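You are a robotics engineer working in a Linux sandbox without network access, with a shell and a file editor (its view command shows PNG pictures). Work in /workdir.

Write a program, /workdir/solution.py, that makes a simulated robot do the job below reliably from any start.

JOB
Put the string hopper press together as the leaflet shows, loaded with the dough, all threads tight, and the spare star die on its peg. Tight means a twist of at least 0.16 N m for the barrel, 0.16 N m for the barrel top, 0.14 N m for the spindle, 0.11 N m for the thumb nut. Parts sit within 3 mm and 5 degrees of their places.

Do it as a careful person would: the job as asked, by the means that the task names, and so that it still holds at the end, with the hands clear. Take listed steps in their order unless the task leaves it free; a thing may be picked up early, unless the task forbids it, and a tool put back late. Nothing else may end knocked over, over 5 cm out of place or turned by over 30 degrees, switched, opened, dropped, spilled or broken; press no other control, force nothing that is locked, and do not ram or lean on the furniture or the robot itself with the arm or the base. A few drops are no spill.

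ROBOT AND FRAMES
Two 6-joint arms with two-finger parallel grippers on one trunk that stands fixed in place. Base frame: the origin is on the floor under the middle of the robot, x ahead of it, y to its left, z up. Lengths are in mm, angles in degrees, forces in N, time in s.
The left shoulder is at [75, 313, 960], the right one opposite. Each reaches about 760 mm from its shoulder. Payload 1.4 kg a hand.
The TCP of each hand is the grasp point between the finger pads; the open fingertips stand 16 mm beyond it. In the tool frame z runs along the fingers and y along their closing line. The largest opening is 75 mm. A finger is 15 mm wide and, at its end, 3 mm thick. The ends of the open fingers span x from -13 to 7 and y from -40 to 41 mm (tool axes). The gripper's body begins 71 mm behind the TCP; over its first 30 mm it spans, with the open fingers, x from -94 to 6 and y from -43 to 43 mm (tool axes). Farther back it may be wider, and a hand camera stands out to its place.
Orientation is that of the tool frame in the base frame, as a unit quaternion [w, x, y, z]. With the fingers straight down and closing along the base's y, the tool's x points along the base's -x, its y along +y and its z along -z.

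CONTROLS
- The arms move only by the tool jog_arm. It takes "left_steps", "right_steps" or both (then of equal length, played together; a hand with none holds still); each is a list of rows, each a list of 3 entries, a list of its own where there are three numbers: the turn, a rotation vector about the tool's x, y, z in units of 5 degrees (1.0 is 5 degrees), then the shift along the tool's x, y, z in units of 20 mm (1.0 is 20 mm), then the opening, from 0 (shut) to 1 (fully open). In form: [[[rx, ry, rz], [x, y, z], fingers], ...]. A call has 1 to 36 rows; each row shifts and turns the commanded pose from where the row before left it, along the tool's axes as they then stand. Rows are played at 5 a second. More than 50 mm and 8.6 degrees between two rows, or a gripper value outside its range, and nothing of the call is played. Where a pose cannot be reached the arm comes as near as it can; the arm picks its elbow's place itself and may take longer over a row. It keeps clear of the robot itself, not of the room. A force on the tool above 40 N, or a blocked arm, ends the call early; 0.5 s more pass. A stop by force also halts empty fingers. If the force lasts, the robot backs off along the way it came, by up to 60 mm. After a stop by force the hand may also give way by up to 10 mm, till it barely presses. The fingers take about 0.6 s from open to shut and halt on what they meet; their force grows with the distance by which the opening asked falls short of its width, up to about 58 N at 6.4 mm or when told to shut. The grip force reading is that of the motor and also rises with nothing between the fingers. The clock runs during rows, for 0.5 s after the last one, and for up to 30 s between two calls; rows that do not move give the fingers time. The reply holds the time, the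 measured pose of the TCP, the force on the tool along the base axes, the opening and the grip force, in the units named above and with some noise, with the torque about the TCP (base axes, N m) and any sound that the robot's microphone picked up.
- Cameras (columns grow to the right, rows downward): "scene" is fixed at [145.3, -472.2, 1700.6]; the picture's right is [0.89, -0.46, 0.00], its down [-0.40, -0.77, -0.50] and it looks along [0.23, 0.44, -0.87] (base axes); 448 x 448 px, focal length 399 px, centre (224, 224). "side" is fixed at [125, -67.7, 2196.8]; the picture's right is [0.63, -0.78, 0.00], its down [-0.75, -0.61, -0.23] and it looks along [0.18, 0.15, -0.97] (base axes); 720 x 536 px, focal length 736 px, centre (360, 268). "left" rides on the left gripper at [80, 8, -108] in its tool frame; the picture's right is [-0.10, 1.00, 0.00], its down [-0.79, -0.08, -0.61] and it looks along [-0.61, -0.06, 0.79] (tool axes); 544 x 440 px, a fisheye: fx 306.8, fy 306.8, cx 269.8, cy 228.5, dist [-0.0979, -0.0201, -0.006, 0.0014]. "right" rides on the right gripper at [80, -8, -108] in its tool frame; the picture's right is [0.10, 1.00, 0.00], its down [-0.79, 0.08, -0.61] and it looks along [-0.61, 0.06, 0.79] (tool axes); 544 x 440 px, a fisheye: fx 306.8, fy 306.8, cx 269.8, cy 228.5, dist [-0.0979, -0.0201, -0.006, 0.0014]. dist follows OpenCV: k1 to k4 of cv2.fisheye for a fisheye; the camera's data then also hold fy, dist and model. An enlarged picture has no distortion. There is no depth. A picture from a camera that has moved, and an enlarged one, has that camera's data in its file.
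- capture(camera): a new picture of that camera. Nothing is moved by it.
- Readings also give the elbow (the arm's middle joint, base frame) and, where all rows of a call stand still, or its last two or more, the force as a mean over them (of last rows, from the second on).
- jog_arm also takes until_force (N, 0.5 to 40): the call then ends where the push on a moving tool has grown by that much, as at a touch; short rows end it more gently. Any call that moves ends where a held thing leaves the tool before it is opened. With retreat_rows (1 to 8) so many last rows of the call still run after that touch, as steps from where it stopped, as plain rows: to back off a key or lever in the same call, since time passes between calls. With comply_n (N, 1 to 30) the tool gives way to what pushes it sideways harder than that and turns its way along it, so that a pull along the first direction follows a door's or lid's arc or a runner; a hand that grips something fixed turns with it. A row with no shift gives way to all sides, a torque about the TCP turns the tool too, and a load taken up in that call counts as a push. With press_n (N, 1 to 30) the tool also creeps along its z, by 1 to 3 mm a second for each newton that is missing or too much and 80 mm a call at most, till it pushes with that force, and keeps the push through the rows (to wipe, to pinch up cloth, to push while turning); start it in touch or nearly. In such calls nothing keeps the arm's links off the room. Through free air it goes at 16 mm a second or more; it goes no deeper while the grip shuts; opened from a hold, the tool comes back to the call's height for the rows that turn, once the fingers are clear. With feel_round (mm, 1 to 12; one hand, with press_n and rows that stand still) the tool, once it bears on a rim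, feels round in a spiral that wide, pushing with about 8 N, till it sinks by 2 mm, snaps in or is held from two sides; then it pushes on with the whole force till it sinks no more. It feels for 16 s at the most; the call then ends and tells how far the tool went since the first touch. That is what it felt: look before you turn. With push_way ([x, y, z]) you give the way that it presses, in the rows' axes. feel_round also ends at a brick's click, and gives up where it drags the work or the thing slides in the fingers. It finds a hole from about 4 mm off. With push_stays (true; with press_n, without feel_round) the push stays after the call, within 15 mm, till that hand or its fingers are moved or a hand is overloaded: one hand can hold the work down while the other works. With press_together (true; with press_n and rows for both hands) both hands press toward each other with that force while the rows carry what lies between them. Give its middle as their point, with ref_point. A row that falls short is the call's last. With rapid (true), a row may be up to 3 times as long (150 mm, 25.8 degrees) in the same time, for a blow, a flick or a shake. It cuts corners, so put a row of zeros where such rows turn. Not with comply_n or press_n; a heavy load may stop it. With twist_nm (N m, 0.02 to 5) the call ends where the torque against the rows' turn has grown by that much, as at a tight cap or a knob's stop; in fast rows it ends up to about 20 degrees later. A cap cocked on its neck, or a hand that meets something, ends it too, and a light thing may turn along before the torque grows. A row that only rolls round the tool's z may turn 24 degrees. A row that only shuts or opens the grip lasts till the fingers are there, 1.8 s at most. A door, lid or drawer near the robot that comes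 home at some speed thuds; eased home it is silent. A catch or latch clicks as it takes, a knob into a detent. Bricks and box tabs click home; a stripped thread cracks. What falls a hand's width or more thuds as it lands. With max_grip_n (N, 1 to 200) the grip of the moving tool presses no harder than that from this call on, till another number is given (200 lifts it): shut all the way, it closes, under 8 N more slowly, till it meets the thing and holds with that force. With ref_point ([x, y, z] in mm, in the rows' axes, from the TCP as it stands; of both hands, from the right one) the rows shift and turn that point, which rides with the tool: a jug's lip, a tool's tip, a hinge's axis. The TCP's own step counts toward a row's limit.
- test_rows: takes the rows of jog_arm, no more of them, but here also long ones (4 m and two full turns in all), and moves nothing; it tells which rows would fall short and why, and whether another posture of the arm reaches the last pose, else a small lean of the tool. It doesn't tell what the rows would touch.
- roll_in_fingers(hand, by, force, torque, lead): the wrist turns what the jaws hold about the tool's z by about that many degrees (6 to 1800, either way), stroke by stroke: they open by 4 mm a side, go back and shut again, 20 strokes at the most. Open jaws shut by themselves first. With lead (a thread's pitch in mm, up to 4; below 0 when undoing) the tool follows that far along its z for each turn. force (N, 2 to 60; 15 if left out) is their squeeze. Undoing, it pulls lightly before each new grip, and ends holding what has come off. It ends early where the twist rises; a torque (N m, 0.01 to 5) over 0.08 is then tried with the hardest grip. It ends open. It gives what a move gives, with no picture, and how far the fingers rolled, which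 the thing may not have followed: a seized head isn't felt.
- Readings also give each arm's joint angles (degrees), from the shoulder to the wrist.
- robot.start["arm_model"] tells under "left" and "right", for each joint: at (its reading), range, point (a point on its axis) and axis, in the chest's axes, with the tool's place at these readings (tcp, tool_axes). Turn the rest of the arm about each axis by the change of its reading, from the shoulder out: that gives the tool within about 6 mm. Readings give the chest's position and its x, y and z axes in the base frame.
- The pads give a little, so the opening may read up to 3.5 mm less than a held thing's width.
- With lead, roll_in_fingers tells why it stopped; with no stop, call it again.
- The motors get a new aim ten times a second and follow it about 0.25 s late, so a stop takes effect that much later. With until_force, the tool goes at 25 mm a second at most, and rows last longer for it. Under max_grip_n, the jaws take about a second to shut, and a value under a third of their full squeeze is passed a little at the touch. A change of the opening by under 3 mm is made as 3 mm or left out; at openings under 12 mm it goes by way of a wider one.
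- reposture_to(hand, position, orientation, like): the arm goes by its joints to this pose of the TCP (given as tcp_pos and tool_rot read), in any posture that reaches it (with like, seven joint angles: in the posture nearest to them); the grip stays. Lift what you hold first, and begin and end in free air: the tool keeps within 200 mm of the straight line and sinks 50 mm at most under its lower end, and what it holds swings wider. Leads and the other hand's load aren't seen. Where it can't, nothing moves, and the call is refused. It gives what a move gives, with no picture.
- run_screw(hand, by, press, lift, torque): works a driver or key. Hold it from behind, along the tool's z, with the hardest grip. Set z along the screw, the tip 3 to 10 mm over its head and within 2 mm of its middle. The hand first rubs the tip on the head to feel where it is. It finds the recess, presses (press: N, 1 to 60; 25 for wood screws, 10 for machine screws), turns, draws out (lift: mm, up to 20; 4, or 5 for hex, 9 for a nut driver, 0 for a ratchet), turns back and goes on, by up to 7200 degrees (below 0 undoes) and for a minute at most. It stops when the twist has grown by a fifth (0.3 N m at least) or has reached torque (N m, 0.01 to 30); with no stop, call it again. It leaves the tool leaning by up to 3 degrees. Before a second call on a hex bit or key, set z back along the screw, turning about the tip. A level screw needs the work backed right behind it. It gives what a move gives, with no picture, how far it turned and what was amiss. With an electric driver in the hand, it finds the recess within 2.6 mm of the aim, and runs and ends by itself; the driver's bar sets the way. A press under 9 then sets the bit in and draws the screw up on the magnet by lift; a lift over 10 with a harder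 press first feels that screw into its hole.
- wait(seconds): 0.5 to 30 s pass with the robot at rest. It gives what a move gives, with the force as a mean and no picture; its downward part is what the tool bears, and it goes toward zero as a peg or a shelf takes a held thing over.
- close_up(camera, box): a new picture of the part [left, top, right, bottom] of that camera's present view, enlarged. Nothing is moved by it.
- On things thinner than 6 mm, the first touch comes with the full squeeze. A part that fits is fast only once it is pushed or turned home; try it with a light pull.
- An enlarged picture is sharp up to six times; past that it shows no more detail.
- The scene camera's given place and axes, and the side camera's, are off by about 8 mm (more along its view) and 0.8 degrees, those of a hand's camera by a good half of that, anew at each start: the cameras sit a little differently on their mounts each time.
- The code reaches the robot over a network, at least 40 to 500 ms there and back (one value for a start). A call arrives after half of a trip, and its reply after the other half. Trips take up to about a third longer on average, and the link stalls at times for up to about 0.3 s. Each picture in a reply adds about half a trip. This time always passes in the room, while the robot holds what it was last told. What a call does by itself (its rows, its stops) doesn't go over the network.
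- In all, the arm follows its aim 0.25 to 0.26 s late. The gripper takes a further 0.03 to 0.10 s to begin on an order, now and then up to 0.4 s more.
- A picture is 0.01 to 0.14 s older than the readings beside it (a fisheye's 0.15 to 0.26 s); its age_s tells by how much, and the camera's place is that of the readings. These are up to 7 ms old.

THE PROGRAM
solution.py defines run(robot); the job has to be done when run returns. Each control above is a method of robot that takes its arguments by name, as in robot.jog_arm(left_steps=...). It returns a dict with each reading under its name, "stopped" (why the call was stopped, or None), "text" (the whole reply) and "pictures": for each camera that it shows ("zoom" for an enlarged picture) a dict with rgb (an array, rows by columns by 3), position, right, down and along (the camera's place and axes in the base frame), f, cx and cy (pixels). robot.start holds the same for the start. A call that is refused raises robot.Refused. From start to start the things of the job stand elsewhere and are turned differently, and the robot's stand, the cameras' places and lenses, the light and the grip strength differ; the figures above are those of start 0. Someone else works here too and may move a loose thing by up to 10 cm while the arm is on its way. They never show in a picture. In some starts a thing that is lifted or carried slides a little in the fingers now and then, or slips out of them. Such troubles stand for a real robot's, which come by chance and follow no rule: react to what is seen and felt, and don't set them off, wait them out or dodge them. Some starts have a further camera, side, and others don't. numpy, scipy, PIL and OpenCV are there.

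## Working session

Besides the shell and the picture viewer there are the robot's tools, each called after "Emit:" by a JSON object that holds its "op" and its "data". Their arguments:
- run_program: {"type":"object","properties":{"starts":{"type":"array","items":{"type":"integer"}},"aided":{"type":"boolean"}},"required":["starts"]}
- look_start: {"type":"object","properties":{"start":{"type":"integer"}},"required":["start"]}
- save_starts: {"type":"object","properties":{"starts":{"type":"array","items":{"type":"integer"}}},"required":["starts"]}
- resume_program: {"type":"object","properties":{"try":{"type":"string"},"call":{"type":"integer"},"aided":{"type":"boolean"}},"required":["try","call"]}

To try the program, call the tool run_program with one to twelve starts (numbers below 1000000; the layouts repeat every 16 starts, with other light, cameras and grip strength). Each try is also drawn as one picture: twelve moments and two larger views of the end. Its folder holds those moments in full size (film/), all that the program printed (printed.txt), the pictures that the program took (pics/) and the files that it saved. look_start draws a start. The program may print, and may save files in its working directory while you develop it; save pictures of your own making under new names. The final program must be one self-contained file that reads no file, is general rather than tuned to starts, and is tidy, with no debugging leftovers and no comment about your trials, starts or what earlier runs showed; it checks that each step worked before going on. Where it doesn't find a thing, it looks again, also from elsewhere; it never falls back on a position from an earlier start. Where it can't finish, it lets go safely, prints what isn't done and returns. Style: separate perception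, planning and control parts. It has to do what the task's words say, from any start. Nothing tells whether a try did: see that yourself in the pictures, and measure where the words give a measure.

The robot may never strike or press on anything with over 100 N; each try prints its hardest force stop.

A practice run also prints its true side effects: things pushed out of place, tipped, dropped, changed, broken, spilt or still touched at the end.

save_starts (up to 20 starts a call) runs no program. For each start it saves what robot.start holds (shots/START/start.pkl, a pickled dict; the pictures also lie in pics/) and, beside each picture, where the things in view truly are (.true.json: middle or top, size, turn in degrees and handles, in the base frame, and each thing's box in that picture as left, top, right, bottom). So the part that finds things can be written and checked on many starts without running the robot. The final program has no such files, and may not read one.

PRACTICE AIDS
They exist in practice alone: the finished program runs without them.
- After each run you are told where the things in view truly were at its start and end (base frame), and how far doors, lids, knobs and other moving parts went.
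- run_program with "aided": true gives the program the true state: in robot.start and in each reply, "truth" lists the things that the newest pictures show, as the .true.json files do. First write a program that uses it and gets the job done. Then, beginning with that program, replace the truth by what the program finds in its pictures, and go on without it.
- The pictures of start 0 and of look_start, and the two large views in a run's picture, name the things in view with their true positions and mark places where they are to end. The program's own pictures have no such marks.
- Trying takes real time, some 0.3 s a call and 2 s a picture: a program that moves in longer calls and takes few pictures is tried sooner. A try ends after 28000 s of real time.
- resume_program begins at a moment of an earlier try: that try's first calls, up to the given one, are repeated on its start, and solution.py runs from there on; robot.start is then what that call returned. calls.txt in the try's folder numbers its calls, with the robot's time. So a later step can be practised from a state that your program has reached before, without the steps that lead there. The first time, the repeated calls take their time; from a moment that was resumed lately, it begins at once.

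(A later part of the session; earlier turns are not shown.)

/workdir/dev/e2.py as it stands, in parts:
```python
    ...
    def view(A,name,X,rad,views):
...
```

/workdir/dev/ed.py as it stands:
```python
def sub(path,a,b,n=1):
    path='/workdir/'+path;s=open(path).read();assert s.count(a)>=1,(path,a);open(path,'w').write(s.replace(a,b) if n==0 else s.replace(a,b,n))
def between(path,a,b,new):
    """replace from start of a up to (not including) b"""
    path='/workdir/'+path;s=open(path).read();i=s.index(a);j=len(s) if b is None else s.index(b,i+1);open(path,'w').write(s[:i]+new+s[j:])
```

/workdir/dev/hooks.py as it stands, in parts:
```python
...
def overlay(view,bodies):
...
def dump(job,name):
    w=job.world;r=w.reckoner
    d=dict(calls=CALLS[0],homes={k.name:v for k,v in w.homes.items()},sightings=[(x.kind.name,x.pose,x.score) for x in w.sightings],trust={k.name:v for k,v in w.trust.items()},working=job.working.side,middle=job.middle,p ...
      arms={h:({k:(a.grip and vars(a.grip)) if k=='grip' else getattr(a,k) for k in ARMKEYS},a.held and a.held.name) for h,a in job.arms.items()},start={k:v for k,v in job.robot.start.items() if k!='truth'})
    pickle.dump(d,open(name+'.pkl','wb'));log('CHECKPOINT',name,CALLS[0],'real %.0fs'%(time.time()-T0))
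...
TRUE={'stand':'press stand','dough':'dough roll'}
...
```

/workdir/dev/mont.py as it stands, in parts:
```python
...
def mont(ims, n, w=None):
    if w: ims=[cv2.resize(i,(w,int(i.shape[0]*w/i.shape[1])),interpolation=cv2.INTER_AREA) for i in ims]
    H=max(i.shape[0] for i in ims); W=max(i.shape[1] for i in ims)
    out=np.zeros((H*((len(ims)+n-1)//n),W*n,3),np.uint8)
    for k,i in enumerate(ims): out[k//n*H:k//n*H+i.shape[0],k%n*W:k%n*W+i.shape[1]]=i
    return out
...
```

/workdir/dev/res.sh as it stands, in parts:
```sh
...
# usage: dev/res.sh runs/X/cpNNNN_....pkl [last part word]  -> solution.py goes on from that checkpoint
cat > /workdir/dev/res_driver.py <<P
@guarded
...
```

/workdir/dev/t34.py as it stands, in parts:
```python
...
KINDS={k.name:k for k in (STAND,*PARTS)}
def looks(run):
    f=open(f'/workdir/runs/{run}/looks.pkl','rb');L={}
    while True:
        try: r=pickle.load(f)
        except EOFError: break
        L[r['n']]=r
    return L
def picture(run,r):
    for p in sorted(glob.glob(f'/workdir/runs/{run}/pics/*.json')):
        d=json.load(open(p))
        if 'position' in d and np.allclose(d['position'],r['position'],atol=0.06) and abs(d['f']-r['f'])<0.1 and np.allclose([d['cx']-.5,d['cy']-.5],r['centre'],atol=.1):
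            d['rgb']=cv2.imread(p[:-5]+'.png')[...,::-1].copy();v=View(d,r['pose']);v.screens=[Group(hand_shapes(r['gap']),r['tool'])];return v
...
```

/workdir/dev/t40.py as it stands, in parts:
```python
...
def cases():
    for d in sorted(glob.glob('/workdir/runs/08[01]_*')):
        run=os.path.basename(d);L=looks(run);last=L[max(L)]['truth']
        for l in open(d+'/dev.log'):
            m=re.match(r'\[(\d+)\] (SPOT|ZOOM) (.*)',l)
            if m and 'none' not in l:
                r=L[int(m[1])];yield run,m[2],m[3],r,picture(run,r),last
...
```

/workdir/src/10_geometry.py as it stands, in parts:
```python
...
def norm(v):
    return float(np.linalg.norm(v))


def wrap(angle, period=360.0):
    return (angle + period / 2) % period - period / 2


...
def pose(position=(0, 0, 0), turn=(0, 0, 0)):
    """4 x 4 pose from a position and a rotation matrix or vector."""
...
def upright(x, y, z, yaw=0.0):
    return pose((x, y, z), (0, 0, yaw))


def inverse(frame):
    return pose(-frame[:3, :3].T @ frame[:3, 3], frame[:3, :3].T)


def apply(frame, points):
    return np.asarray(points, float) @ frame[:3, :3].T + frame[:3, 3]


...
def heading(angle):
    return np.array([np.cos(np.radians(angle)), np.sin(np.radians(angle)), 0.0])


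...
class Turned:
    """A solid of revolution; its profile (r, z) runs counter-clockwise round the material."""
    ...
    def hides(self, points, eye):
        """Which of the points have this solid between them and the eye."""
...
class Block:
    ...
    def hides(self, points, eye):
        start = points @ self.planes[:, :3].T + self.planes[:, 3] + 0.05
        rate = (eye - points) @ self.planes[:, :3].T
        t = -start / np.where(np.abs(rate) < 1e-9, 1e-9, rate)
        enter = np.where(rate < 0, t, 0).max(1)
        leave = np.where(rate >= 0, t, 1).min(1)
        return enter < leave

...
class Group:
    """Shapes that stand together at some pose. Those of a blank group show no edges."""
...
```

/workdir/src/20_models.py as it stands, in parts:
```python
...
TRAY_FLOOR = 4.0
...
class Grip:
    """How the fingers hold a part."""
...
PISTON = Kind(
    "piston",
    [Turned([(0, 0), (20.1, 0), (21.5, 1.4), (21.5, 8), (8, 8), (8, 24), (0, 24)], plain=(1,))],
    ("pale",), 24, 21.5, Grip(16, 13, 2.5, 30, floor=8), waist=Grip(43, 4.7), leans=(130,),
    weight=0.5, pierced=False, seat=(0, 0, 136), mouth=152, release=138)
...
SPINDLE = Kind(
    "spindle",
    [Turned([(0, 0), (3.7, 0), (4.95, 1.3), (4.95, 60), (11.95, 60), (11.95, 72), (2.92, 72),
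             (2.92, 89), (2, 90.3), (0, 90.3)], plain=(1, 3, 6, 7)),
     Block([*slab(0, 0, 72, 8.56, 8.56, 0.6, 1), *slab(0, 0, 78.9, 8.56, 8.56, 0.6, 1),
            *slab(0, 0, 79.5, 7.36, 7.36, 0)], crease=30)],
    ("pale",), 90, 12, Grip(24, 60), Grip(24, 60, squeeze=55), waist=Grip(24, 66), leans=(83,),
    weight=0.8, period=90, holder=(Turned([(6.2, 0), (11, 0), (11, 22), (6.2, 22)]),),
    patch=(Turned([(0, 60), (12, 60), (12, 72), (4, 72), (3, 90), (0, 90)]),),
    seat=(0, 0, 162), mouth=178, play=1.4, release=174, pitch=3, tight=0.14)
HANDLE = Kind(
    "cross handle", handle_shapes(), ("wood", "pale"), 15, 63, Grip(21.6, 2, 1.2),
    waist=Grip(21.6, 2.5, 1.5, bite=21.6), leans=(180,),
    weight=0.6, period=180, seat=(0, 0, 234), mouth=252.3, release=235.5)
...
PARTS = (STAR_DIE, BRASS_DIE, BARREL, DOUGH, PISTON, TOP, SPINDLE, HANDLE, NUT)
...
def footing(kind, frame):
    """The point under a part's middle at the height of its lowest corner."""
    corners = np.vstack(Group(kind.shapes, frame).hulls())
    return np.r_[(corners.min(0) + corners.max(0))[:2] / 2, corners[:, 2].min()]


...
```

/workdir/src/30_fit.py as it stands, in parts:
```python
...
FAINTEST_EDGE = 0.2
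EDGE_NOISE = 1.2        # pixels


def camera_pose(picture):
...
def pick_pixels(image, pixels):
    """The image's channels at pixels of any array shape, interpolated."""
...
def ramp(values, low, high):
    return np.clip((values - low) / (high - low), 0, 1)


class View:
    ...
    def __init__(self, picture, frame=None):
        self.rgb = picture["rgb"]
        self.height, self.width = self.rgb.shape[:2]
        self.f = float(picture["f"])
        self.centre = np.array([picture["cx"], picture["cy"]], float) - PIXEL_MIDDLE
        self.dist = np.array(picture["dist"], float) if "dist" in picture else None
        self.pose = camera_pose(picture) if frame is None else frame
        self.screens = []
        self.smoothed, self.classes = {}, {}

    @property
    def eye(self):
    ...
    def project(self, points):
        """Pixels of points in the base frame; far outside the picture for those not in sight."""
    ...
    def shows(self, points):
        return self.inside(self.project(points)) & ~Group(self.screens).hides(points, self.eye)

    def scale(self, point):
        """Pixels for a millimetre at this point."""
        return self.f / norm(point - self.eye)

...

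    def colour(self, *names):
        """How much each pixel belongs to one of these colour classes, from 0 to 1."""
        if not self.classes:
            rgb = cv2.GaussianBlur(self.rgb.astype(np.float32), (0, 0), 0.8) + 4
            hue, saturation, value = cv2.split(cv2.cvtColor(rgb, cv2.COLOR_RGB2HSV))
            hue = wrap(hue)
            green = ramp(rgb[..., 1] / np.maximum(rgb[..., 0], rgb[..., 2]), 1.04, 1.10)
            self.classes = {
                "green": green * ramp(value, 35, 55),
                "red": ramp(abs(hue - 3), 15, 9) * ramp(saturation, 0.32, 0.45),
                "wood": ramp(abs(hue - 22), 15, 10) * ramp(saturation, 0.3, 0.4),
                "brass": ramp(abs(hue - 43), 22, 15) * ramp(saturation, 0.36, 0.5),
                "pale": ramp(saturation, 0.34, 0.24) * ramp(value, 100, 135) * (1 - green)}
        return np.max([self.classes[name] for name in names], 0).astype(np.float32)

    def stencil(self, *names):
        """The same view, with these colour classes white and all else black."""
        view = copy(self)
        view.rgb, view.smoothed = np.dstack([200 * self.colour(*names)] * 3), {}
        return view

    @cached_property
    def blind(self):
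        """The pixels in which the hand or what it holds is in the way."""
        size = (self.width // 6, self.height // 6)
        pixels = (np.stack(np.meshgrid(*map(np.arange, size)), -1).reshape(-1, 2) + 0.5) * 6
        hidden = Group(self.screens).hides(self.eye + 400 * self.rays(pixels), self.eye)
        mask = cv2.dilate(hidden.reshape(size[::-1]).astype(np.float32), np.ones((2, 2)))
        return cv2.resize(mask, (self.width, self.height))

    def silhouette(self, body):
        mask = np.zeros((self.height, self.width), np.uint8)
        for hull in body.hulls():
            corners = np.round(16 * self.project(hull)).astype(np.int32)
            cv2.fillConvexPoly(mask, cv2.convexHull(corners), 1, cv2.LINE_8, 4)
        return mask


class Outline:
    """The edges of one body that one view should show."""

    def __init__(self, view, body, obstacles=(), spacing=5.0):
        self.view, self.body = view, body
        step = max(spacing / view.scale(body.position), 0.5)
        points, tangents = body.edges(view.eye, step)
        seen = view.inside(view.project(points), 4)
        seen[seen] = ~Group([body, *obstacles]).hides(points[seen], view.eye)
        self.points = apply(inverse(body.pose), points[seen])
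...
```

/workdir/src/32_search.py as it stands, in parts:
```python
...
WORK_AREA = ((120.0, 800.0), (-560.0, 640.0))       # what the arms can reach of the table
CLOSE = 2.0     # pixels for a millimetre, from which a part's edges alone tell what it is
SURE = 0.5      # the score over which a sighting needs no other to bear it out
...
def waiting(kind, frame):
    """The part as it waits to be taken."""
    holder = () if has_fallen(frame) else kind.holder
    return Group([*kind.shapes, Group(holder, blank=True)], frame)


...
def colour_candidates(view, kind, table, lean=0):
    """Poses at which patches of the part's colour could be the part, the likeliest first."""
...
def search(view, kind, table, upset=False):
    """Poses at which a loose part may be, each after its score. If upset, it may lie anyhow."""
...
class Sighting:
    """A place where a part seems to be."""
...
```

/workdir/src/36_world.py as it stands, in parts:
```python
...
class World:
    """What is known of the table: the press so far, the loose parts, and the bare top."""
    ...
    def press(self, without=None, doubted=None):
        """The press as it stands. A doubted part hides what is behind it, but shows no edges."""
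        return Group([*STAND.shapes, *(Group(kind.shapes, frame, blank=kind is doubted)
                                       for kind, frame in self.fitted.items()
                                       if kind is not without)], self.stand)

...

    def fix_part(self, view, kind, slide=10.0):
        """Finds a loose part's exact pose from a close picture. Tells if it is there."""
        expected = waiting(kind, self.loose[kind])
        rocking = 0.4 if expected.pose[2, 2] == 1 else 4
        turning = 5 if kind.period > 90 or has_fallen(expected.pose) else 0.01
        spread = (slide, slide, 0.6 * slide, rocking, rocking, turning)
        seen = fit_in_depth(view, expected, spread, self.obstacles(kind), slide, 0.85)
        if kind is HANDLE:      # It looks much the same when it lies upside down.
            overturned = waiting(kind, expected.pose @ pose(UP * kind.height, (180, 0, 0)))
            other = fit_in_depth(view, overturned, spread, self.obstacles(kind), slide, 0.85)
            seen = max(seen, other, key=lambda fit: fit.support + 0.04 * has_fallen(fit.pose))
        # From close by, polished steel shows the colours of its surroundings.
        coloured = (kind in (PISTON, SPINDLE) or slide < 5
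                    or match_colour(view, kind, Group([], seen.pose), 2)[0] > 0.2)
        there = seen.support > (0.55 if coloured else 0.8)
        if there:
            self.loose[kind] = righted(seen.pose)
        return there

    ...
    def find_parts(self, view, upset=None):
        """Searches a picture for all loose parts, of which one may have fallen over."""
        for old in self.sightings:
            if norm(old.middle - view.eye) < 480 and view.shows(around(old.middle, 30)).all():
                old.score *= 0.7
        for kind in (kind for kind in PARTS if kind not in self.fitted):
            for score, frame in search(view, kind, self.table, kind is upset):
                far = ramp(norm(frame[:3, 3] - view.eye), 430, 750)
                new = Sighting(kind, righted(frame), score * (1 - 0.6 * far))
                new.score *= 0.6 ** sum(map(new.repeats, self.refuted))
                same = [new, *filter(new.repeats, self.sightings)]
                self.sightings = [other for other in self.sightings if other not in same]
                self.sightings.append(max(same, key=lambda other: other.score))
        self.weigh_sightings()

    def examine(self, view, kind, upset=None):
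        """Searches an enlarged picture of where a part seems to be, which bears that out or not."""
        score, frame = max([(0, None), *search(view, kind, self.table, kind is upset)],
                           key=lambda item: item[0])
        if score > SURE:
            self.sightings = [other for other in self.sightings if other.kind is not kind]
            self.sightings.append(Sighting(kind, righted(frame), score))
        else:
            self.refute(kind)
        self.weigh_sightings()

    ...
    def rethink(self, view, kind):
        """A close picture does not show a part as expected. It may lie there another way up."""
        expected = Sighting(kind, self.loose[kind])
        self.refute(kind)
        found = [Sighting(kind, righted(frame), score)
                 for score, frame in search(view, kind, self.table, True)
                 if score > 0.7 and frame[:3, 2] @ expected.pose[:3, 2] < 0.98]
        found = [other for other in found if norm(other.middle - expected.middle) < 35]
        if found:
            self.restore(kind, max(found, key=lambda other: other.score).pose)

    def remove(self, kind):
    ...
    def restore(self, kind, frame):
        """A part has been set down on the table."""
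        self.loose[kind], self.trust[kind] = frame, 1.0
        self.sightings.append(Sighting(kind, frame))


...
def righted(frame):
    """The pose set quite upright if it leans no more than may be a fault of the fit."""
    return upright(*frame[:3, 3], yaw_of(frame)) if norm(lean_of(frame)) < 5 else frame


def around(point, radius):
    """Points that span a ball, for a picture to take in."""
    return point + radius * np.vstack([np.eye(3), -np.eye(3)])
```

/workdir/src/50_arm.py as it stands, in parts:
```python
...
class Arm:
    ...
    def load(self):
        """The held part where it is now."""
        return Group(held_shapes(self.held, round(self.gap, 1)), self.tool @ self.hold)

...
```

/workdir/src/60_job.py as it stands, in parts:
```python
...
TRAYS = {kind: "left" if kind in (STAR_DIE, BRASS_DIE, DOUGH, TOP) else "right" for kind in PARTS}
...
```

View /tmp/m.png

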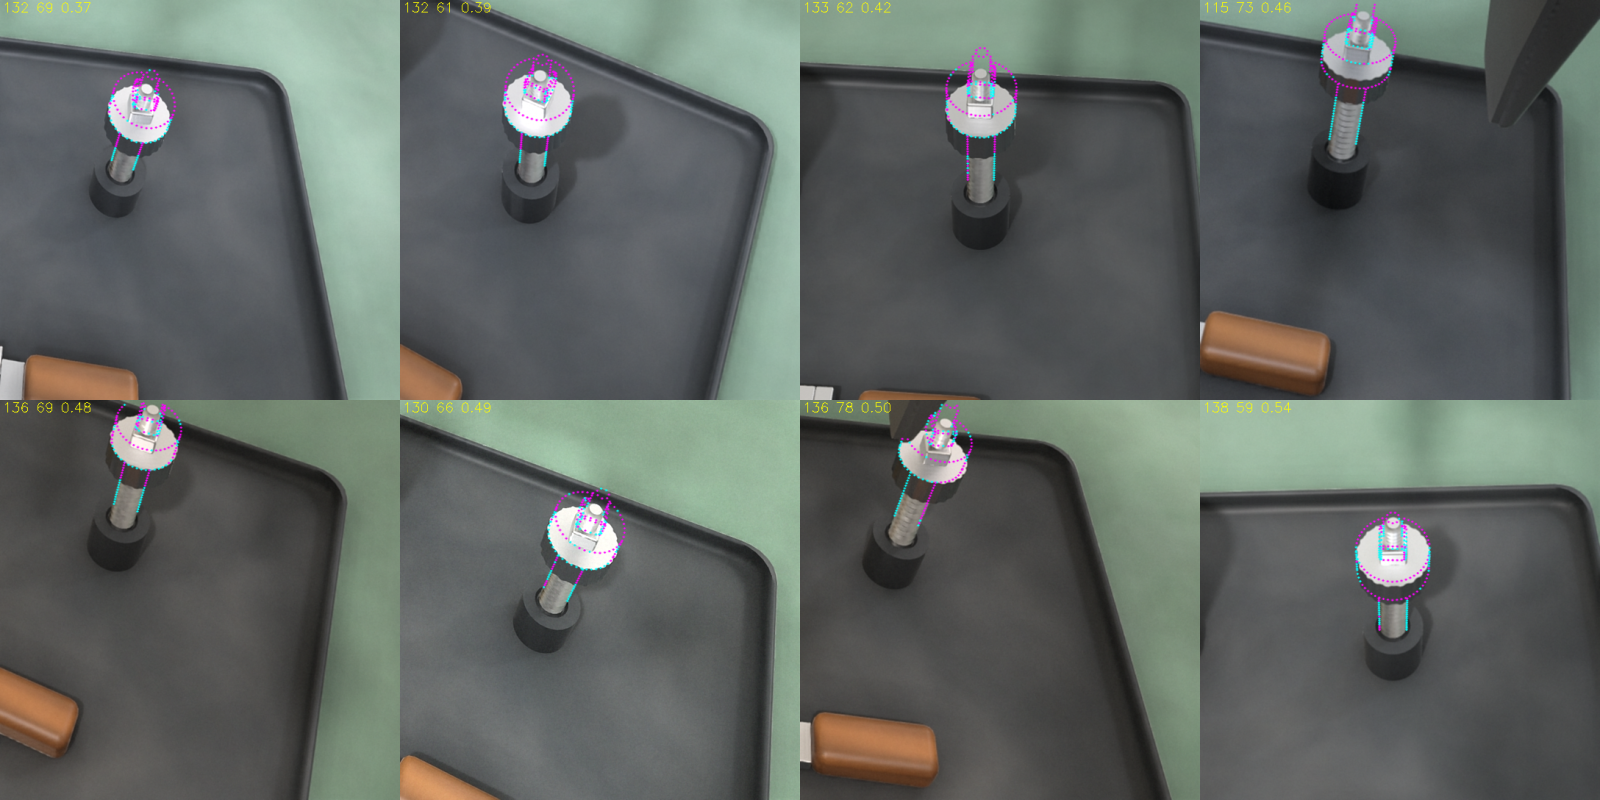

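```bash
cd /workdir; cp -r src dev/old/src_2040; python3 - <<'E'
import sys;sys.path.insert(0,'/workdir/dev')
from ed import *
sub('src/20_models.py',"patch=(Turned([(0, 60), (12, 60), (12, 72), (4, 72), (3, 90), (0, 90)]),),","patch=(Turned([(0, 70), (12, 70), (12, 72), (4, 72), (3, 90), (0, 90)]),),")
E
cd dev; cat > t42.py <<'E'
from t40 import *
def truth_in(r,T,kind):
    s=T['press stand'];ring=np.array(s['centre'][:2])+25*heading(s['yaw'])[:2]
    return apply(r['stand']@inverse(upright(*ring,720,s['yaw'])),np.array(T[TRUE.get(kind.name,kind.name)]['centre'],float))
if __name__=='__main__':
  for name in sys.argv[1:]:
    kind=KINDS[name];Z=[];S=[]
    for run,what,nm,r,v,T in cases():
        t=truth_in(r,T,kind)
        if what=='ZOOM' and nm!=name: continue
        if what=='SPOT' and (not nm.startswith(TRAYS[kind]) or not v.shows(around(t,25)).all()): continue
        f=[s for s,f in search(v,kind,r['stand'][2,3]) if norm(footing(kind,f)[:2]-t[:2])<20]
        (Z if what=='ZOOM' else S).append((round(max(f+[0]),2),run[9:],r['n']))
    print(name,'zoom',[z[0] for z in sorted(Z)],sorted(Z)[:3]);print(name,'spot',[z[0] for z in sorted(S)],sorted(S)[:3])
E
time python3 t42.py spindle "cross handle" | sed 's/np.float64//g; s/[()]//g'
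```

```text
spindle zoom [0.85, 0.87, 0.88, 0.89, 0.91, 0.92, 0.92, 0.93, 0.93, 0.93, 0.94, 0.95, 0.95, 0.95, 0.95, 0.96, 0.96, 0.96, 0.96, 0.97, 0.98] [0.85, '128', 63, 0.87, '132', 61, 0.88, '139', 69]
spindle spot [0, 0, 0, 0.31, 0.38, 0.4, 0.41, 0.47, 0.5, 0.5, 0.51, 0.51, 0.53, 0.54, 0.54, 0.55, 0.55, 0.56, 0.56, 0.56, 0.58, 0.58, 0.58, 0.6, 0.6, 0.61, 0.62, 0.63, 0.63, 0.64, 0.64, 0.65, 0.65, 0.66, 0.66, 0.67, 0.68, 0.69, 0.69, 0.69, 0.71, 0.71, 0.71, 0.71, 0.72, 0.73, 0.73, 0.73, 0.73, 0.73, 0.76, 0.76, 0.77, 0.77, 0.78, 0.81] [0, '113', 57, 0, '115', 70, 0, '115', 86]
cross handle zoom [0.41, 0.41, 0.61, 0.9, 0.93, 0.93, 0.94, 0.94, 0.95, 0.95, 0.95] [0.41, '133', 63, 0.41, '138', 60, 0.61, '137', 61]
cross handle spot [0.6, 0.61, 0.62, 0.62, 0.64, 0.67, 0.68, 0.68, 0.69, 0.69, 0.69, 0.69, 0.69, 0.69, 0.7, 0.7, 0.71, 0.71, 0.71, 0.71, 0.71, 0.72, 0.72, 0.72, 0.73, 0.73, 0.73, 0.73, 0.73, 0.73, 0.73, 0.74, 0.75, 0.75, 0.75, 0.75, 0.75, 0.76, 0.76, 0.77, 0.77, 0.77, 0.77, 0.78, 0.78, 0.78, 0.78, 0.78, 0.79, 0.8, 0.8, 0.8, 0.8, 0.81, 0.83, 0.86] [0.6, '115', 89, 0.61, '135', 75, 0.62, '115', 78]
real	1m7.695s
user	1m6.130s
sys	0m0.927s
```

```bash
cd /workdir/dev; cat > t43.py <<'E'
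from t42 import *
ims=[]
for s,n,kind in (('113',57,SPINDLE),('115',70,SPINDLE),('115',86,SPINDLE),('133',63,HANDLE),('138',60,HANDLE),('137',61,HANDLE)):
    run='080_start'+s;L=looks(run);r=L[n];v=picture(run,r);t=truth_in(r,L[max(L)]['truth'],kind);table=r['stand'][2,3]
    print(s,n,'true',t.round(),'cands',[f[:3,3].round().tolist() for f in colour_candidates(v,kind,table)][:6],'scale %.2f'%v.scale(t))
    f=sorted(search(v,kind,table),key=lambda x:-x[0])
    if kind is HANDLE: im=overlay(v,[waiting(kind,f[0][1])])
    else:
        x,y=v.project(t)[0].astype(int);x=np.clip(x,50,490);y=np.clip(y,50,390)
        a=v.rgb[y-50:y+50,x-50:x+50,::-1];b=np.dstack([v.colour('pale')[y-50:y+50,x-50:x+50]*255]*3).astype(np.uint8)
        im=cv2.resize(np.hstack([a,b]),None,fx=3,fy=3,interpolation=cv2.INTER_NEAREST)
    ims.append(im)
cv2.imwrite('/tmp/m.png',mont(ims,3,480))
E
python3 t43.py
```

```text
113 57 true [ 457. -261.  766.] cands [[318.0, -187.0, 721.0], [375.0, -222.0, 721.0], [390.0, 255.0, 721.0], [435.0, -496.0, 721.0]] scale 0.96
115 70 true [ 630. -233.  769.] cands [[738.0, 247.0, 724.0], [355.0, -448.0, 724.0], [452.0, -544.0, 724.0], [267.0, -52.0, 724.0], [499.0, -213.0, 724.0], [464.0, 257.0, 724.0]] scale 0.75
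115 86 true [ 630. -233.  769.] cands [[617.0, -248.0, 724.0], [468.0, 227.0, 724.0], [505.0, -236.0, 724.0], [435.0, -197.0, 724.0], [558.0, 221.0, 724.0], [694.0, -111.0, 724.0]] scale 0.78
133 63 true [ 469. -241.  727.] cands [[467.0, -243.0, 720.0], [468.0, -243.0, 720.0], [470.0, -242.0, 720.0], [470.0, -242.0, 720.0], [477.0, -307.0, 720.0], [471.0, -193.0, 720.0]] scale 1.98
138 60 true [ 472. -290.  729.] cands [[468.0, -293.0, 722.0], [468.0, -293.0, 722.0], [470.0, -293.0, 722.0], [469.0, -292.0, 722.0], [479.0, -356.0, 722.0], [475.0, -302.0, 722.0]] scale 1.95
137 61 true [ 420. -118.  727.] cands [[421.0, -121.0, 720.0], [421.0, -124.0, 720.0], [434.0, -184.0, 720.0], [413.0, -59.0, 720.0], [421.0, -121.0, 720.0], [416.0, -71.0, 720.0]] scale 2.03
```

View /tmp/m.png

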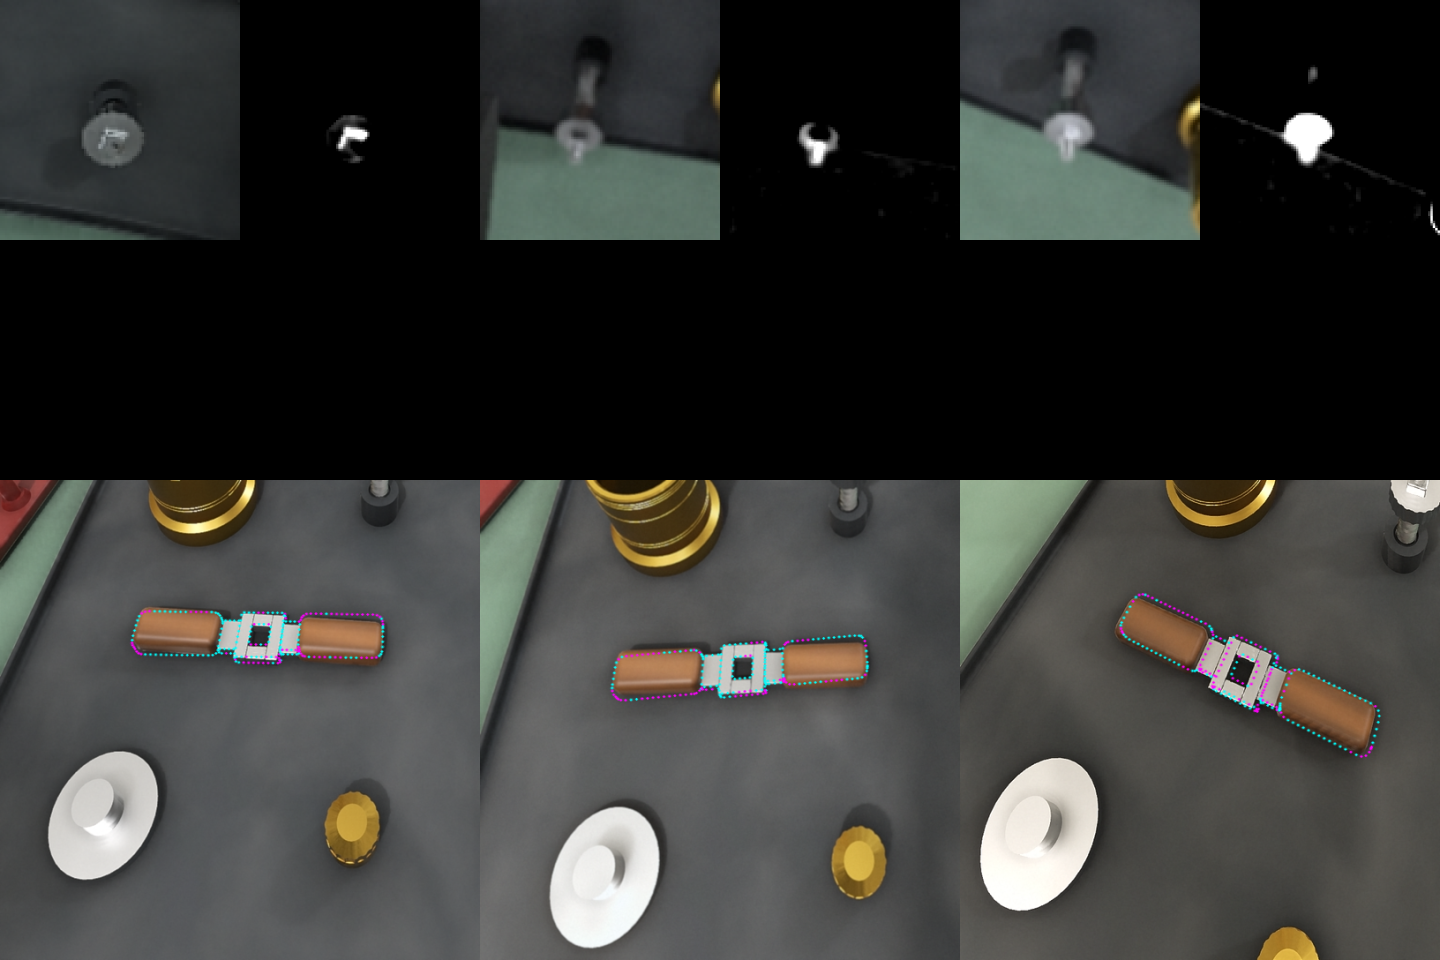

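```bash
cd /workdir; python3 - <<'E'
import sys;sys.path.insert(0,'/workdir/dev')
from ed import *
sub('src/32_search.py',"CLOSE = 2.0     #","CLOSE = 1.6     #")
sub('src/30_fit.py','''            self.classes = {
                "green": green * ramp(value, 35, 55),
''','''            light = np.clip(np.median(np.r_[value[green == 1], [FULL_LIGHT] * 2000]),
                            0.7 * FULL_LIGHT, FULL_LIGHT)
            self.classes = {
                "green": green * ramp(value, 35, 55),
                "dark": ramp(saturation, 0.45, 0.35) * ramp(value, 150, 120),
''')
sub('src/30_fit.py','''                "pale": ramp(saturation, 0.34, 0.24) * ramp(value, 100, 135) * (1 - green)}''','''                "pale": ramp(saturation, 0.34, 0.24) * ramp(value / light, 0.6, 0.8) * (1 - green)}''')
sub('src/30_fit.py','''EDGE_NOISE = 1.2        # pixels
''','''EDGE_NOISE = 1.2        # pixels
FULL_LIGHT = 168.0      # how bright the green table looks in good light
''')
sub('src/36_world.py','''    def fix_part(self, view, kind, slide=10.0):''','''    def grounding(self, view, kind, frame):
        """How surely a part stands on a tray or the table, and is not one of the leaflet's."""
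        middle = np.r_[footing(kind, frame)[:2], self.table + TRAY_FLOOR]
        points = np.array([middle + (kind.radius + margin) * heading(angle)
                           for margin in (8, 16) for angle in range(0, 360, 10)])
        points = points[view.shows(points)
                        & ~Group([waiting(kind, frame), self.press()]).hides(points, view.eye)]
        if len(points) < 8:
            return 1.0
        ground = pick_pixels(view.colour("green", "dark"), view.project(points))
        return ramp(ground.mean(), 0.2, 0.5)

    def sight(self, view, kind, upset):
        """All places in a picture at which a part may be."""
        return [Sighting(kind, righted(frame), score * self.grounding(view, kind, frame))
                for score, frame in search(view, kind, self.table, upset)]

    def fix_part(self, view, kind, slide=10.0):''')
sub('src/36_world.py','''        there = seen.support > (0.55 if coloured else 0.8)
''','''        there = (seen.support > (0.55 if coloured else 0.8)
                 and (slide < 5 or self.grounding(view, kind, seen.pose) > 0.3))
''')
sub('src/36_world.py','''            for score, frame in search(view, kind, self.table, kind is upset):
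                far = ramp(norm(frame[:3, 3] - view.eye), 430, 750)
                new = Sighting(kind, righted(frame), score * (1 - 0.6 * far))
                new.score''','''            for new in self.sight(view, kind, kind is upset):
                new.score *= 1 - 0.6 * ramp(norm(new.pose[:3, 3] - view.eye), 430, 750)
                new.score''')
sub('src/36_world.py','''        score, frame = max([(0, None), *search(view, kind, self.table, kind is upset)],
                           key=lambda item: item[0])
        if score > SURE:
            self.sightings = [other for other in self.sightings if other.kind is not kind]
            self.sightings.append(Sighting(kind, righted(frame), score))
''','''        found = [new for new in self.sight(view, kind, kind is upset) if new.score > SURE]
        if found:
            self.sightings = [other for other in self.sightings if other.kind is not kind]
            self.sightings.append(max(found, key=lambda new: new.score))
''')
sub('src/36_world.py','''        found = [Sighting(kind, righted(frame), score)
                 for score, frame in search(view, kind, self.table, True)
                 if score > 0.7 and frame[:3, 2] @ expected.pose[:3, 2] < 0.98]
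        found = [other for other in found if norm(other.middle - expected.middle) < 35]
        if found:
            self.restore(kind, max(found, key=lambda other: other.score).pose)
''','''        found = [new for new in self.sight(view, kind, True)
                 if new.score > 0.7 and new.pose[:3, 2] @ expected.pose[:3, 2] < 0.98
                 and norm(new.middle - expected.middle) < 35]
        if found:
            self.restore(kind, max(found, key=lambda new: new.score).pose)
''')
E
cd dev; cat > t44.py <<'E'
from t42 import *
class RK:
    def __init__(s,st): s.stand=st;s.table=st[2,3]
out=[];W={}
sel=sys.argv[1]
for run,what,nm,r,v,T in cases():
    if int(run[9:])%2!=int(sel): continue
    w=World(RK(r['stand']))
    for kind in (PARTS if what=='SPOT' else [KINDS[nm]]):
        t=truth_in(r,T,kind);found=w.sight(v,kind,False)
        good=[x.score for x in found if norm(footing(kind,x.pose)[:2]-t[:2])<28]
        bad=[(x.score*(1-.6*ramp(norm(x.pose[:3,3]-v.eye),430,750)),x.pose[:2,3].round().tolist(),min(PARTS,key=lambda k:norm(truth_in(r,T,k)[:2]-x.pose[:2,3])).name,round(min(norm(truth_in(r,T,k)[:2]-x.pose[:2,3]) for k in PARTS))) for x in found if norm(footing(kind,x.pose)[:2]-t[:2])>=28]
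        vis=what=='ZOOM' or (nm.startswith(TRAYS[kind]) and v.shows(around(t,25)).all())
        out.append((run[9:],what,nm,r['n'],kind.name,vis,max(good+[0]),max(bad+[(0,None,None,0)],key=lambda b:b[0])))
pickle.dump(out,open('/tmp/o%s.pkl'%sel,'wb'))
E
cat > t45.py <<'E'
import pickle,numpy as np
O=pickle.load(open('/tmp/o0.pkl','rb'))+pickle.load(open('/tmp/o1.pkl','rb'))
for k in dict.fromkeys(o[4] for o in O):
    for what in ('SPOT','ZOOM'):
        s=sorted(o[6] for o in O if o[4]==k and o[1]==what and o[5])
        print('%-12s %s n=%d'%(k,what,len(s)),' '.join('%.2f'%x for x in s[:6]),'med %.2f'%np.median(s),end=' | ')
    print()
F=sorted([o for o in O if o[7][0]>0.4 and o[7][3]>40],key=lambda o:-o[7][0])
print('false away from parts',len(F))
for o in F[:10]: print(o[:5],'%.2f'%o[7][0],o[7][1:])
from collections import Counter
print(Counter((o[4],o[7][2]) for o in O if o[7][0]>0.5 and o[7][3]<=40))
E
(python3 t44.py 0 & python3 t44.py 1; wait); python3 t45.py
```

```text
star die     SPOT n=47 0.83 0.87 0.88 0.89 0.89 0.90 med 0.93 | star die     ZOOM n=7 0.85 0.87 0.88 0.90 0.93 1.00 med 0.90 | 
brass die    SPOT n=49 0.57 0.57 0.61 0.63 0.65 0.66 med 0.79 | brass die    ZOOM n=9 0.85 0.94 0.96 0.97 0.98 1.00 med 0.98 | 
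barrel       SPOT n=58 0.59 0.60 0.62 0.63 0.65 0.66 med 0.78 | barrel       ZOOM n=12 0.84 0.84 0.86 0.86 0.86 0.89 med 0.90 | 
dough        SPOT n=56 0.55 0.62 0.69 0.69 0.70 0.70 med 0.76 | dough        ZOOM n=11 0.79 0.80 0.86 0.87 0.89 0.93 med 0.93 | 
piston       SPOT n=46 0.68 0.68 0.69 0.70 0.70 0.71 med 0.84 | piston       ZOOM n=15 0.00 0.72 0.72 0.73 0.74 0.74 med 0.74 | 
barrel top   SPOT n=58 0.59 0.64 0.66 0.69 0.69 0.70 med 0.75 | barrel top   ZOOM n=12 0.84 0.85 0.85 0.87 0.88 0.89 med 0.89 | 
spindle      SPOT n=56 0.31 0.50 0.54 0.59 0.60 0.61 med 0.70 | spindle      ZOOM n=21 0.85 0.87 0.88 0.90 0.91 0.92 med 0.94 | 
cross handle SPOT n=56 0.64 0.64 0.67 0.69 0.69 0.71 med 0.76 | cross handle ZOOM n=11 0.90 0.93 0.93 0.94 0.94 0.94 med 0.94 | 
thumb nut    SPOT n=38 0.54 0.56 0.57 0.58 0.60 0.62 med 0.73 | thumb nut    ZOOM n=13 0.89 0.90 0.92 0.93 0.94 0.94 med 0.94 | 
false away from parts 7
('128', 'ZOOM', 'thumb nut', 74, 'thumb nut') 0.64 ([485.0, -203.0], 'cross handle', 54)
('135', 'SPOT', 'right 1', 64, 'dough') 0.48 ([268.0, -484.0], 'thumb nut', 220)
('139', 'SPOT', 'left 1', 32, 'dough') 0.47 ([258.0, 215.0], 'brass die', 217)
('137', 'SPOT', 'left 1', 27, 'piston') 0.46 ([224.0, 153.0], 'piston', 255)
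('137', 'SPOT', 'left 1', 27, 'dough') 0.46 ([225.0, 167.0], 'brass die', 263)
('134', 'SPOT', 'left 3', 35, 'spindle') 0.44 ([404.0, 29.0], 'piston', 130)
('115', 'SPOT', 'left 0', 25, 'dough') 0.41 ([308.0, 538.0], 'star die', 239)
Counter({('star die', 'piston'): 11, ('dough', 'piston'): 5, ('thumb nut', 'brass die'): 1, ('barrel top', 'brass die'): 1, ('dough', 'star die'): 1})
```

```bash
cd /workdir/dev; cat > t46.py <<'E'
from t42 import *
O=pickle.load(open('/tmp/o0.pkl','rb'))+pickle.load(open('/tmp/o1.pkl','rb'))
ims=[]
for o in O:
    if (o[4]=='piston' and o[1]=='ZOOM' and o[6]<.1) or (o[4]=='spindle' and o[5] and o[6]<.4):
        run='080_start'+o[0];r=looks(run)[o[3]];v=picture(run,r);kind=KINDS[o[4]];print(o)
        print([(round(s,2),f[:3,3].round()) for s,f in search(v,kind,r['stand'][2,3])])
        ims+=[v.rgb[...,::-1],np.dstack([v.colour('pale')*255]*3).astype(np.uint8)]
cv2.imwrite('/tmp/m.png',mont(ims,4,380))
E
python3 t46.py
```

```text
('130', 'SPOT', 'right 4', 80, 'spindle', np.True_, np.float32(0.30549356), (np.float64(0.24857474863529205), [422.0, -183.0], 'cross handle', 38))
[(0.23, array([633., 126., 723.])), (0.31, array([ 527., -259.,  723.])), (0.31, array([ 527., -259.,  723.])), (0.25, array([ 422., -183.,  723.]))]
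('115', 'ZOOM', 'piston', 82, 'piston', True, 0, (0, None, None, 0))
[]
```

View /tmp/m.png

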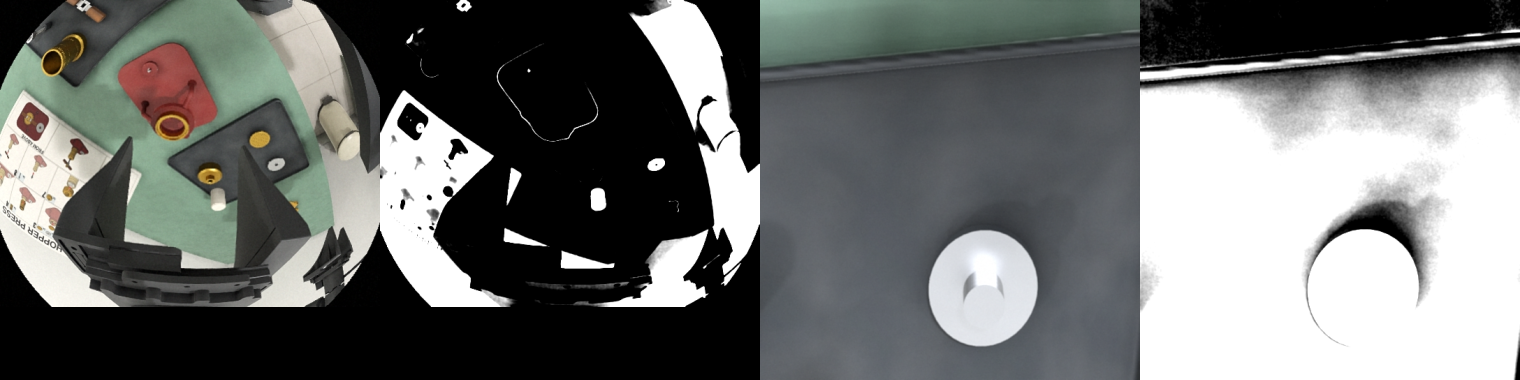

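```bash
cd /workdir; python3 - <<'E'
import sys;sys.path.insert(0,'/workdir/dev')
from ed import *
sub('src/30_fit.py','''FULL_LIGHT = 168.0      # how bright the green table looks in good light
''','')
sub('src/30_fit.py','''            light = np.clip(np.median(np.r_[value[green == 1], [FULL_LIGHT] * 2000]),
                            0.7 * FULL_LIGHT, FULL_LIGHT)
''','''            grey = ramp(saturation, 0.34, 0.24) * (1 - green)
            backdrop = np.clip(self.local_median(value * (1 - green)), 52, 74)
''')
sub('src/30_fit.py','''                "pale": ramp(saturation, 0.34, 0.24) * ramp(value / light, 0.6, 0.8) * (1 - green)}''','''                "pale": grey * ramp(value, 100, 135),
                "steel": grey * ramp(value / backdrop, 1.35, 1.8)}''')
sub('src/30_fit.py','''    def colour(self, *names):''','''    def local_median(self, image):
        """An image's median over about 13 degrees round each pixel."""
        small = cv2.resize(image, None, fx=38 / self.f, fy=38 / self.f)
        return cv2.resize(cv2.medianBlur(small.clip(0, 255).astype(np.uint8), 9), image.shape[::-1])

    def colour(self, *names):''')
sub('src/20_models.py','''    ("pale",), 90, 12, Grip(24, 60)''','''    ("steel",), 90, 12, Grip(24, 60)''')
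E
awk 'length>100' src/*.py; cd dev; (python3 t44.py 0 & python3 t44.py 1; wait); python3 t45.py
```

```text
star die     SPOT n=47 0.83 0.86 0.86 0.86 0.87 0.87 med 0.92 | star die     ZOOM n=7 0.85 0.87 0.88 0.90 0.93 1.00 med 0.90 | 
brass die    SPOT n=49 0.57 0.57 0.61 0.63 0.65 0.66 med 0.79 | brass die    ZOOM n=9 0.85 0.94 0.96 0.97 0.98 1.00 med 0.98 | 
barrel       SPOT n=58 0.59 0.60 0.62 0.63 0.65 0.66 med 0.78 | barrel       ZOOM n=12 0.84 0.84 0.86 0.86 0.86 0.89 med 0.90 | 
dough        SPOT n=56 0.55 0.56 0.60 0.61 0.62 0.63 med 0.73 | dough        ZOOM n=11 0.79 0.80 0.86 0.87 0.89 0.93 med 0.93 | 
piston       SPOT n=46 0.32 0.58 0.60 0.65 0.65 0.66 med 0.79 | piston       ZOOM n=15 0.71 0.72 0.72 0.73 0.73 0.74 med 0.74 | 
barrel top   SPOT n=58 0.59 0.64 0.66 0.69 0.69 0.70 med 0.75 | barrel top   ZOOM n=12 0.84 0.85 0.85 0.87 0.88 0.89 med 0.89 | 
spindle      SPOT n=56 0.00 0.37 0.50 0.52 0.53 0.55 med 0.71 | spindle      ZOOM n=21 0.85 0.87 0.88 0.89 0.92 0.92 med 0.94 | 
cross handle SPOT n=56 0.60 0.61 0.62 0.62 0.64 0.67 med 0.73 | cross handle ZOOM n=11 0.90 0.93 0.93 0.94 0.94 0.94 med 0.94 | 
thumb nut    SPOT n=38 0.54 0.56 0.57 0.58 0.60 0.62 med 0.73 | thumb nut    ZOOM n=13 0.89 0.90 0.92 0.93 0.94 0.94 med 0.94 | 
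false away from parts 6
('128', 'ZOOM', 'thumb nut', 74, 'thumb nut') 0.64 ([485.0, -203.0], 'cross handle', 54)
('138', 'SPOT', 'right 1', 64, 'spindle') 0.49 ([262.0, -301.0], 'thumb nut', 145)
('139', 'SPOT', 'left 1', 32, 'dough') 0.48 ([258.0, 215.0], 'brass die', 217)
('115', 'SPOT', 'left 0', 25, 'dough') 0.42 ([308.0, 538.0], 'star die', 239)
('136', 'SPOT', 'right 2', 76, 'piston') 0.40 ([268.0, 74.0], 'piston', 249)
('133', 'SPOT', 'right 2', 70, 'piston') 0.40 ([271.0, -386.0], 'thumb nut', 153)
Counter({('star die', 'piston'): 14, ('dough', 'piston'): 4, ('thumb nut', 'brass die'): 1, ('barrel top', 'brass die'): 1, ('dough', 'star die'): 1})
```

```bash
cd /workdir/dev; sed -i "s/(o\[4\]=='piston' and o\[1\]=='ZOOM' and o\[6\]<.1) or (o\[4\]=='spindle' and o\[5\] and o\[6\]<.4)/o[4] in ('piston','spindle') and o[5] and o[6]<.4/; s/v.colour('pale')/v.colour(*kind.colours)/" t46.py; python3 t46.py | cut -c1-200
```

```text
('130', 'SPOT', 'right 4', 80, 'spindle', np.True_, 0, (np.float64(0.37892037630081177), [494.0, -243.0], 'spindle', 41))
[(0.23, array([633., 126., 723.])), (0.38, array([ 494., -243.,  723.])), (0.24, array([ 422., -183.,  723.])), (0.15, array([380., 276., 722.]))]
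('138', 'SPOT', 'right 4', 75, 'spindle', np.True_, np.float32(0.367031), (np.float64(0.10327636953178362), [499.0, 191.0], 'brass die', 95))
[(0.0, array([ 653., -541.,  722.])), (0.13, array([499., 191., 722.])), (0.37, array([ 552., -342.,  722.])), (0.36, array([ 552., -342.,  722.]))]
('135', 'SPOT', 'right 2', 67, 'piston', np.True_, np.float32(0.31578943), (np.float64(0.18877441592910127), [447.0, 339.0], 'star die', 9))
[(np.float32(0.27), array([595., 396., 720.])), (np.float32(0.3), array([447., 339., 720.])), (np.float32(0.32), array([ 408., -213.,  722.])), (np.float32(0.32), array([ 408., -213.,  722.]))]
```

View /tmp/m.png

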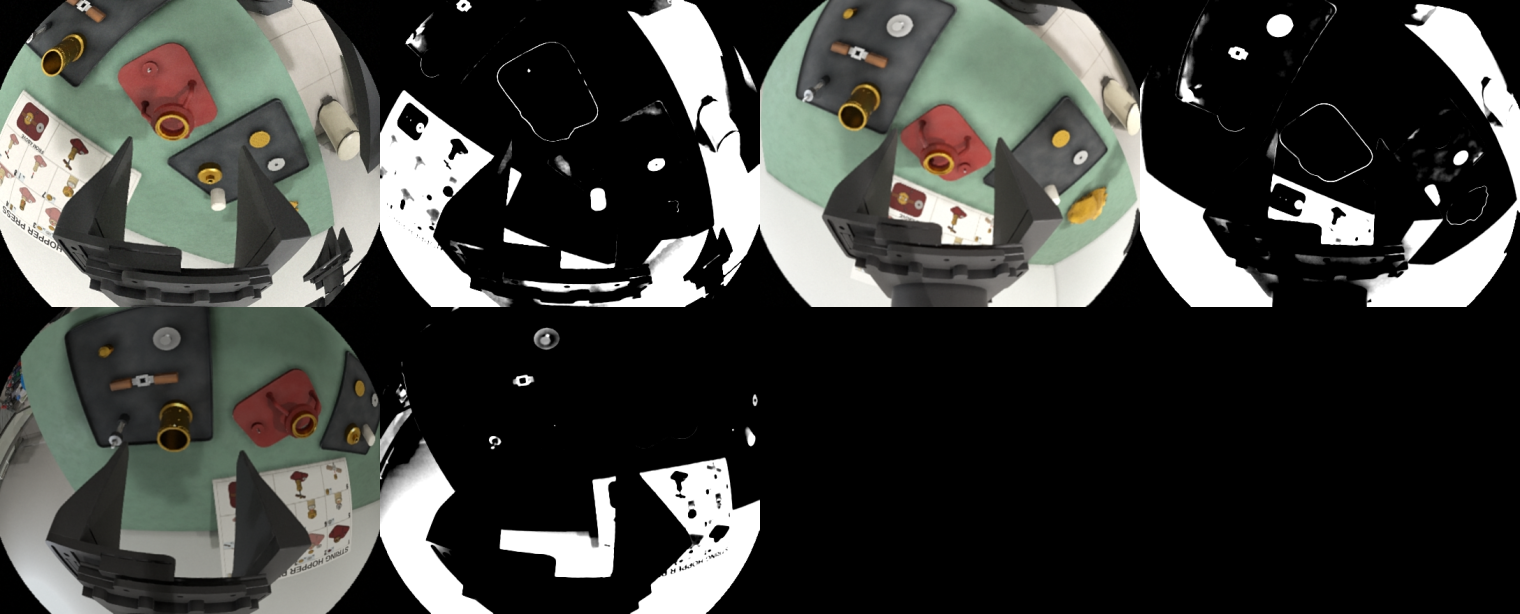

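```bash
cd /workdir; python3 - <<'E'
import sys;sys.path.insert(0,'/workdir/dev')
from ed import *
between('src/30_fit.py','    def local_median','    def stencil','''    @cached_property
    def classes(self):
        """How much each pixel belongs to each colour class, from 0 to 1.

        Polished steel may be dim, but is still brighter than the tray round it.
        """
        rgb = cv2.GaussianBlur(self.rgb.astype(np.float32), (0, 0), 0.8) + 4
        hue, saturation, value = cv2.split(cv2.cvtColor(rgb, cv2.COLOR_RGB2HSV))
        hue = wrap(hue)
        green = ramp(rgb[..., 1] / np.maximum(rgb[..., 0], rgb[..., 2]), 1.04, 1.10)
        grey = ramp(saturation, 0.34, 0.24) * (1 - green)
        dark = ramp(saturation, 0.45, 0.35) * ramp(value, 150, 120)
        tray, size = dark * grey * ramp(value, 20, 30) + 1e-3, (int(0.2 * self.f),) * 2
        backdrop = np.clip(cv2.blur(value * tray, size) / cv2.blur(tray, size), 52, 74)
        return {"green": green * ramp(value, 35, 55),
                "red": ramp(abs(hue - 3), 15, 9) * ramp(saturation, 0.32, 0.45),
                "wood": ramp(abs(hue - 22), 15, 10) * ramp(saturation, 0.3, 0.4),
                "brass": ramp(abs(hue - 43), 22, 15) * ramp(saturation, 0.36, 0.5),
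                "pale": grey * ramp(value, 100, 135),
                "steel": grey * ramp(value / backdrop, 1.35, 1.8),
                "dark": dark}

    def colour(self, *names):
        return np.max([self.classes[name] for name in names], 0).astype(np.float32)

''')
sub('src/30_fit.py','''        self.screens = []
        self.smoothed, self.classes = {}, {}
''','''        self.screens, self.smoothed = [], {}
''')
sub('src/20_models.py','''    ("pale",), 24, 21.5,''','''    ("steel",), 24, 21.5,''')
sub('src/36_world.py','''(kind in (PISTON, SPINDLE) or slide < 5''','''("steel" in kind.colours or slide < 5''')
E
sed -n '/def stencil/,/return view/p' src/30_fit.py; awk 'length>100' src/*.py; cd dev; (python3 t44.py 0 & python3 t44.py 1; wait); python3 t45.py | grep -v '^b\|^do\|^cr\|^th\|^st'
```

```text
    def stencil(self, *names):
        """The same view, with these colour classes white and all else black."""
        view = copy(self)
        view.rgb, view.smoothed = np.dstack([200 * self.colour(*names)] * 3), {}
        return view
piston       SPOT n=46 0.64 0.65 0.66 0.68 0.68 0.70 med 0.84 | piston       ZOOM n=15 0.72 0.72 0.73 0.73 0.73 0.74 med 0.74 | 
spindle      SPOT n=56 0.31 0.48 0.50 0.51 0.59 0.61 med 0.70 | spindle      ZOOM n=21 0.85 0.87 0.88 0.90 0.92 0.92 med 0.94 | 
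false away from parts 6
('128', 'ZOOM', 'thumb nut', 74, 'thumb nut') 0.64 ([485.0, -203.0], 'cross handle', 54)
('139', 'SPOT', 'left 1', 32, 'dough') 0.48 ([258.0, 215.0], 'brass die', 217)
('130', 'SPOT', 'right 2', 73, 'spindle') 0.42 ([275.0, 42.0], 'piston', 222)
('115', 'SPOT', 'left 0', 25, 'dough') 0.42 ([308.0, 538.0], 'star die', 239)
('134', 'SPOT', 'left 3', 35, 'spindle') 0.41 ([404.0, 28.0], 'piston', 129)
('136', 'SPOT', 'right 2', 76, 'piston') 0.41 ([268.0, 74.0], 'piston', 249)
Counter({('star die', 'piston'): 14, ('dough', 'piston'): 4, ('thumb nut', 'brass die'): 1, ('barrel top', 'brass die'): 1, ('piston', 'cross handle'): 1, ('dough', 'star die'): 1})
```

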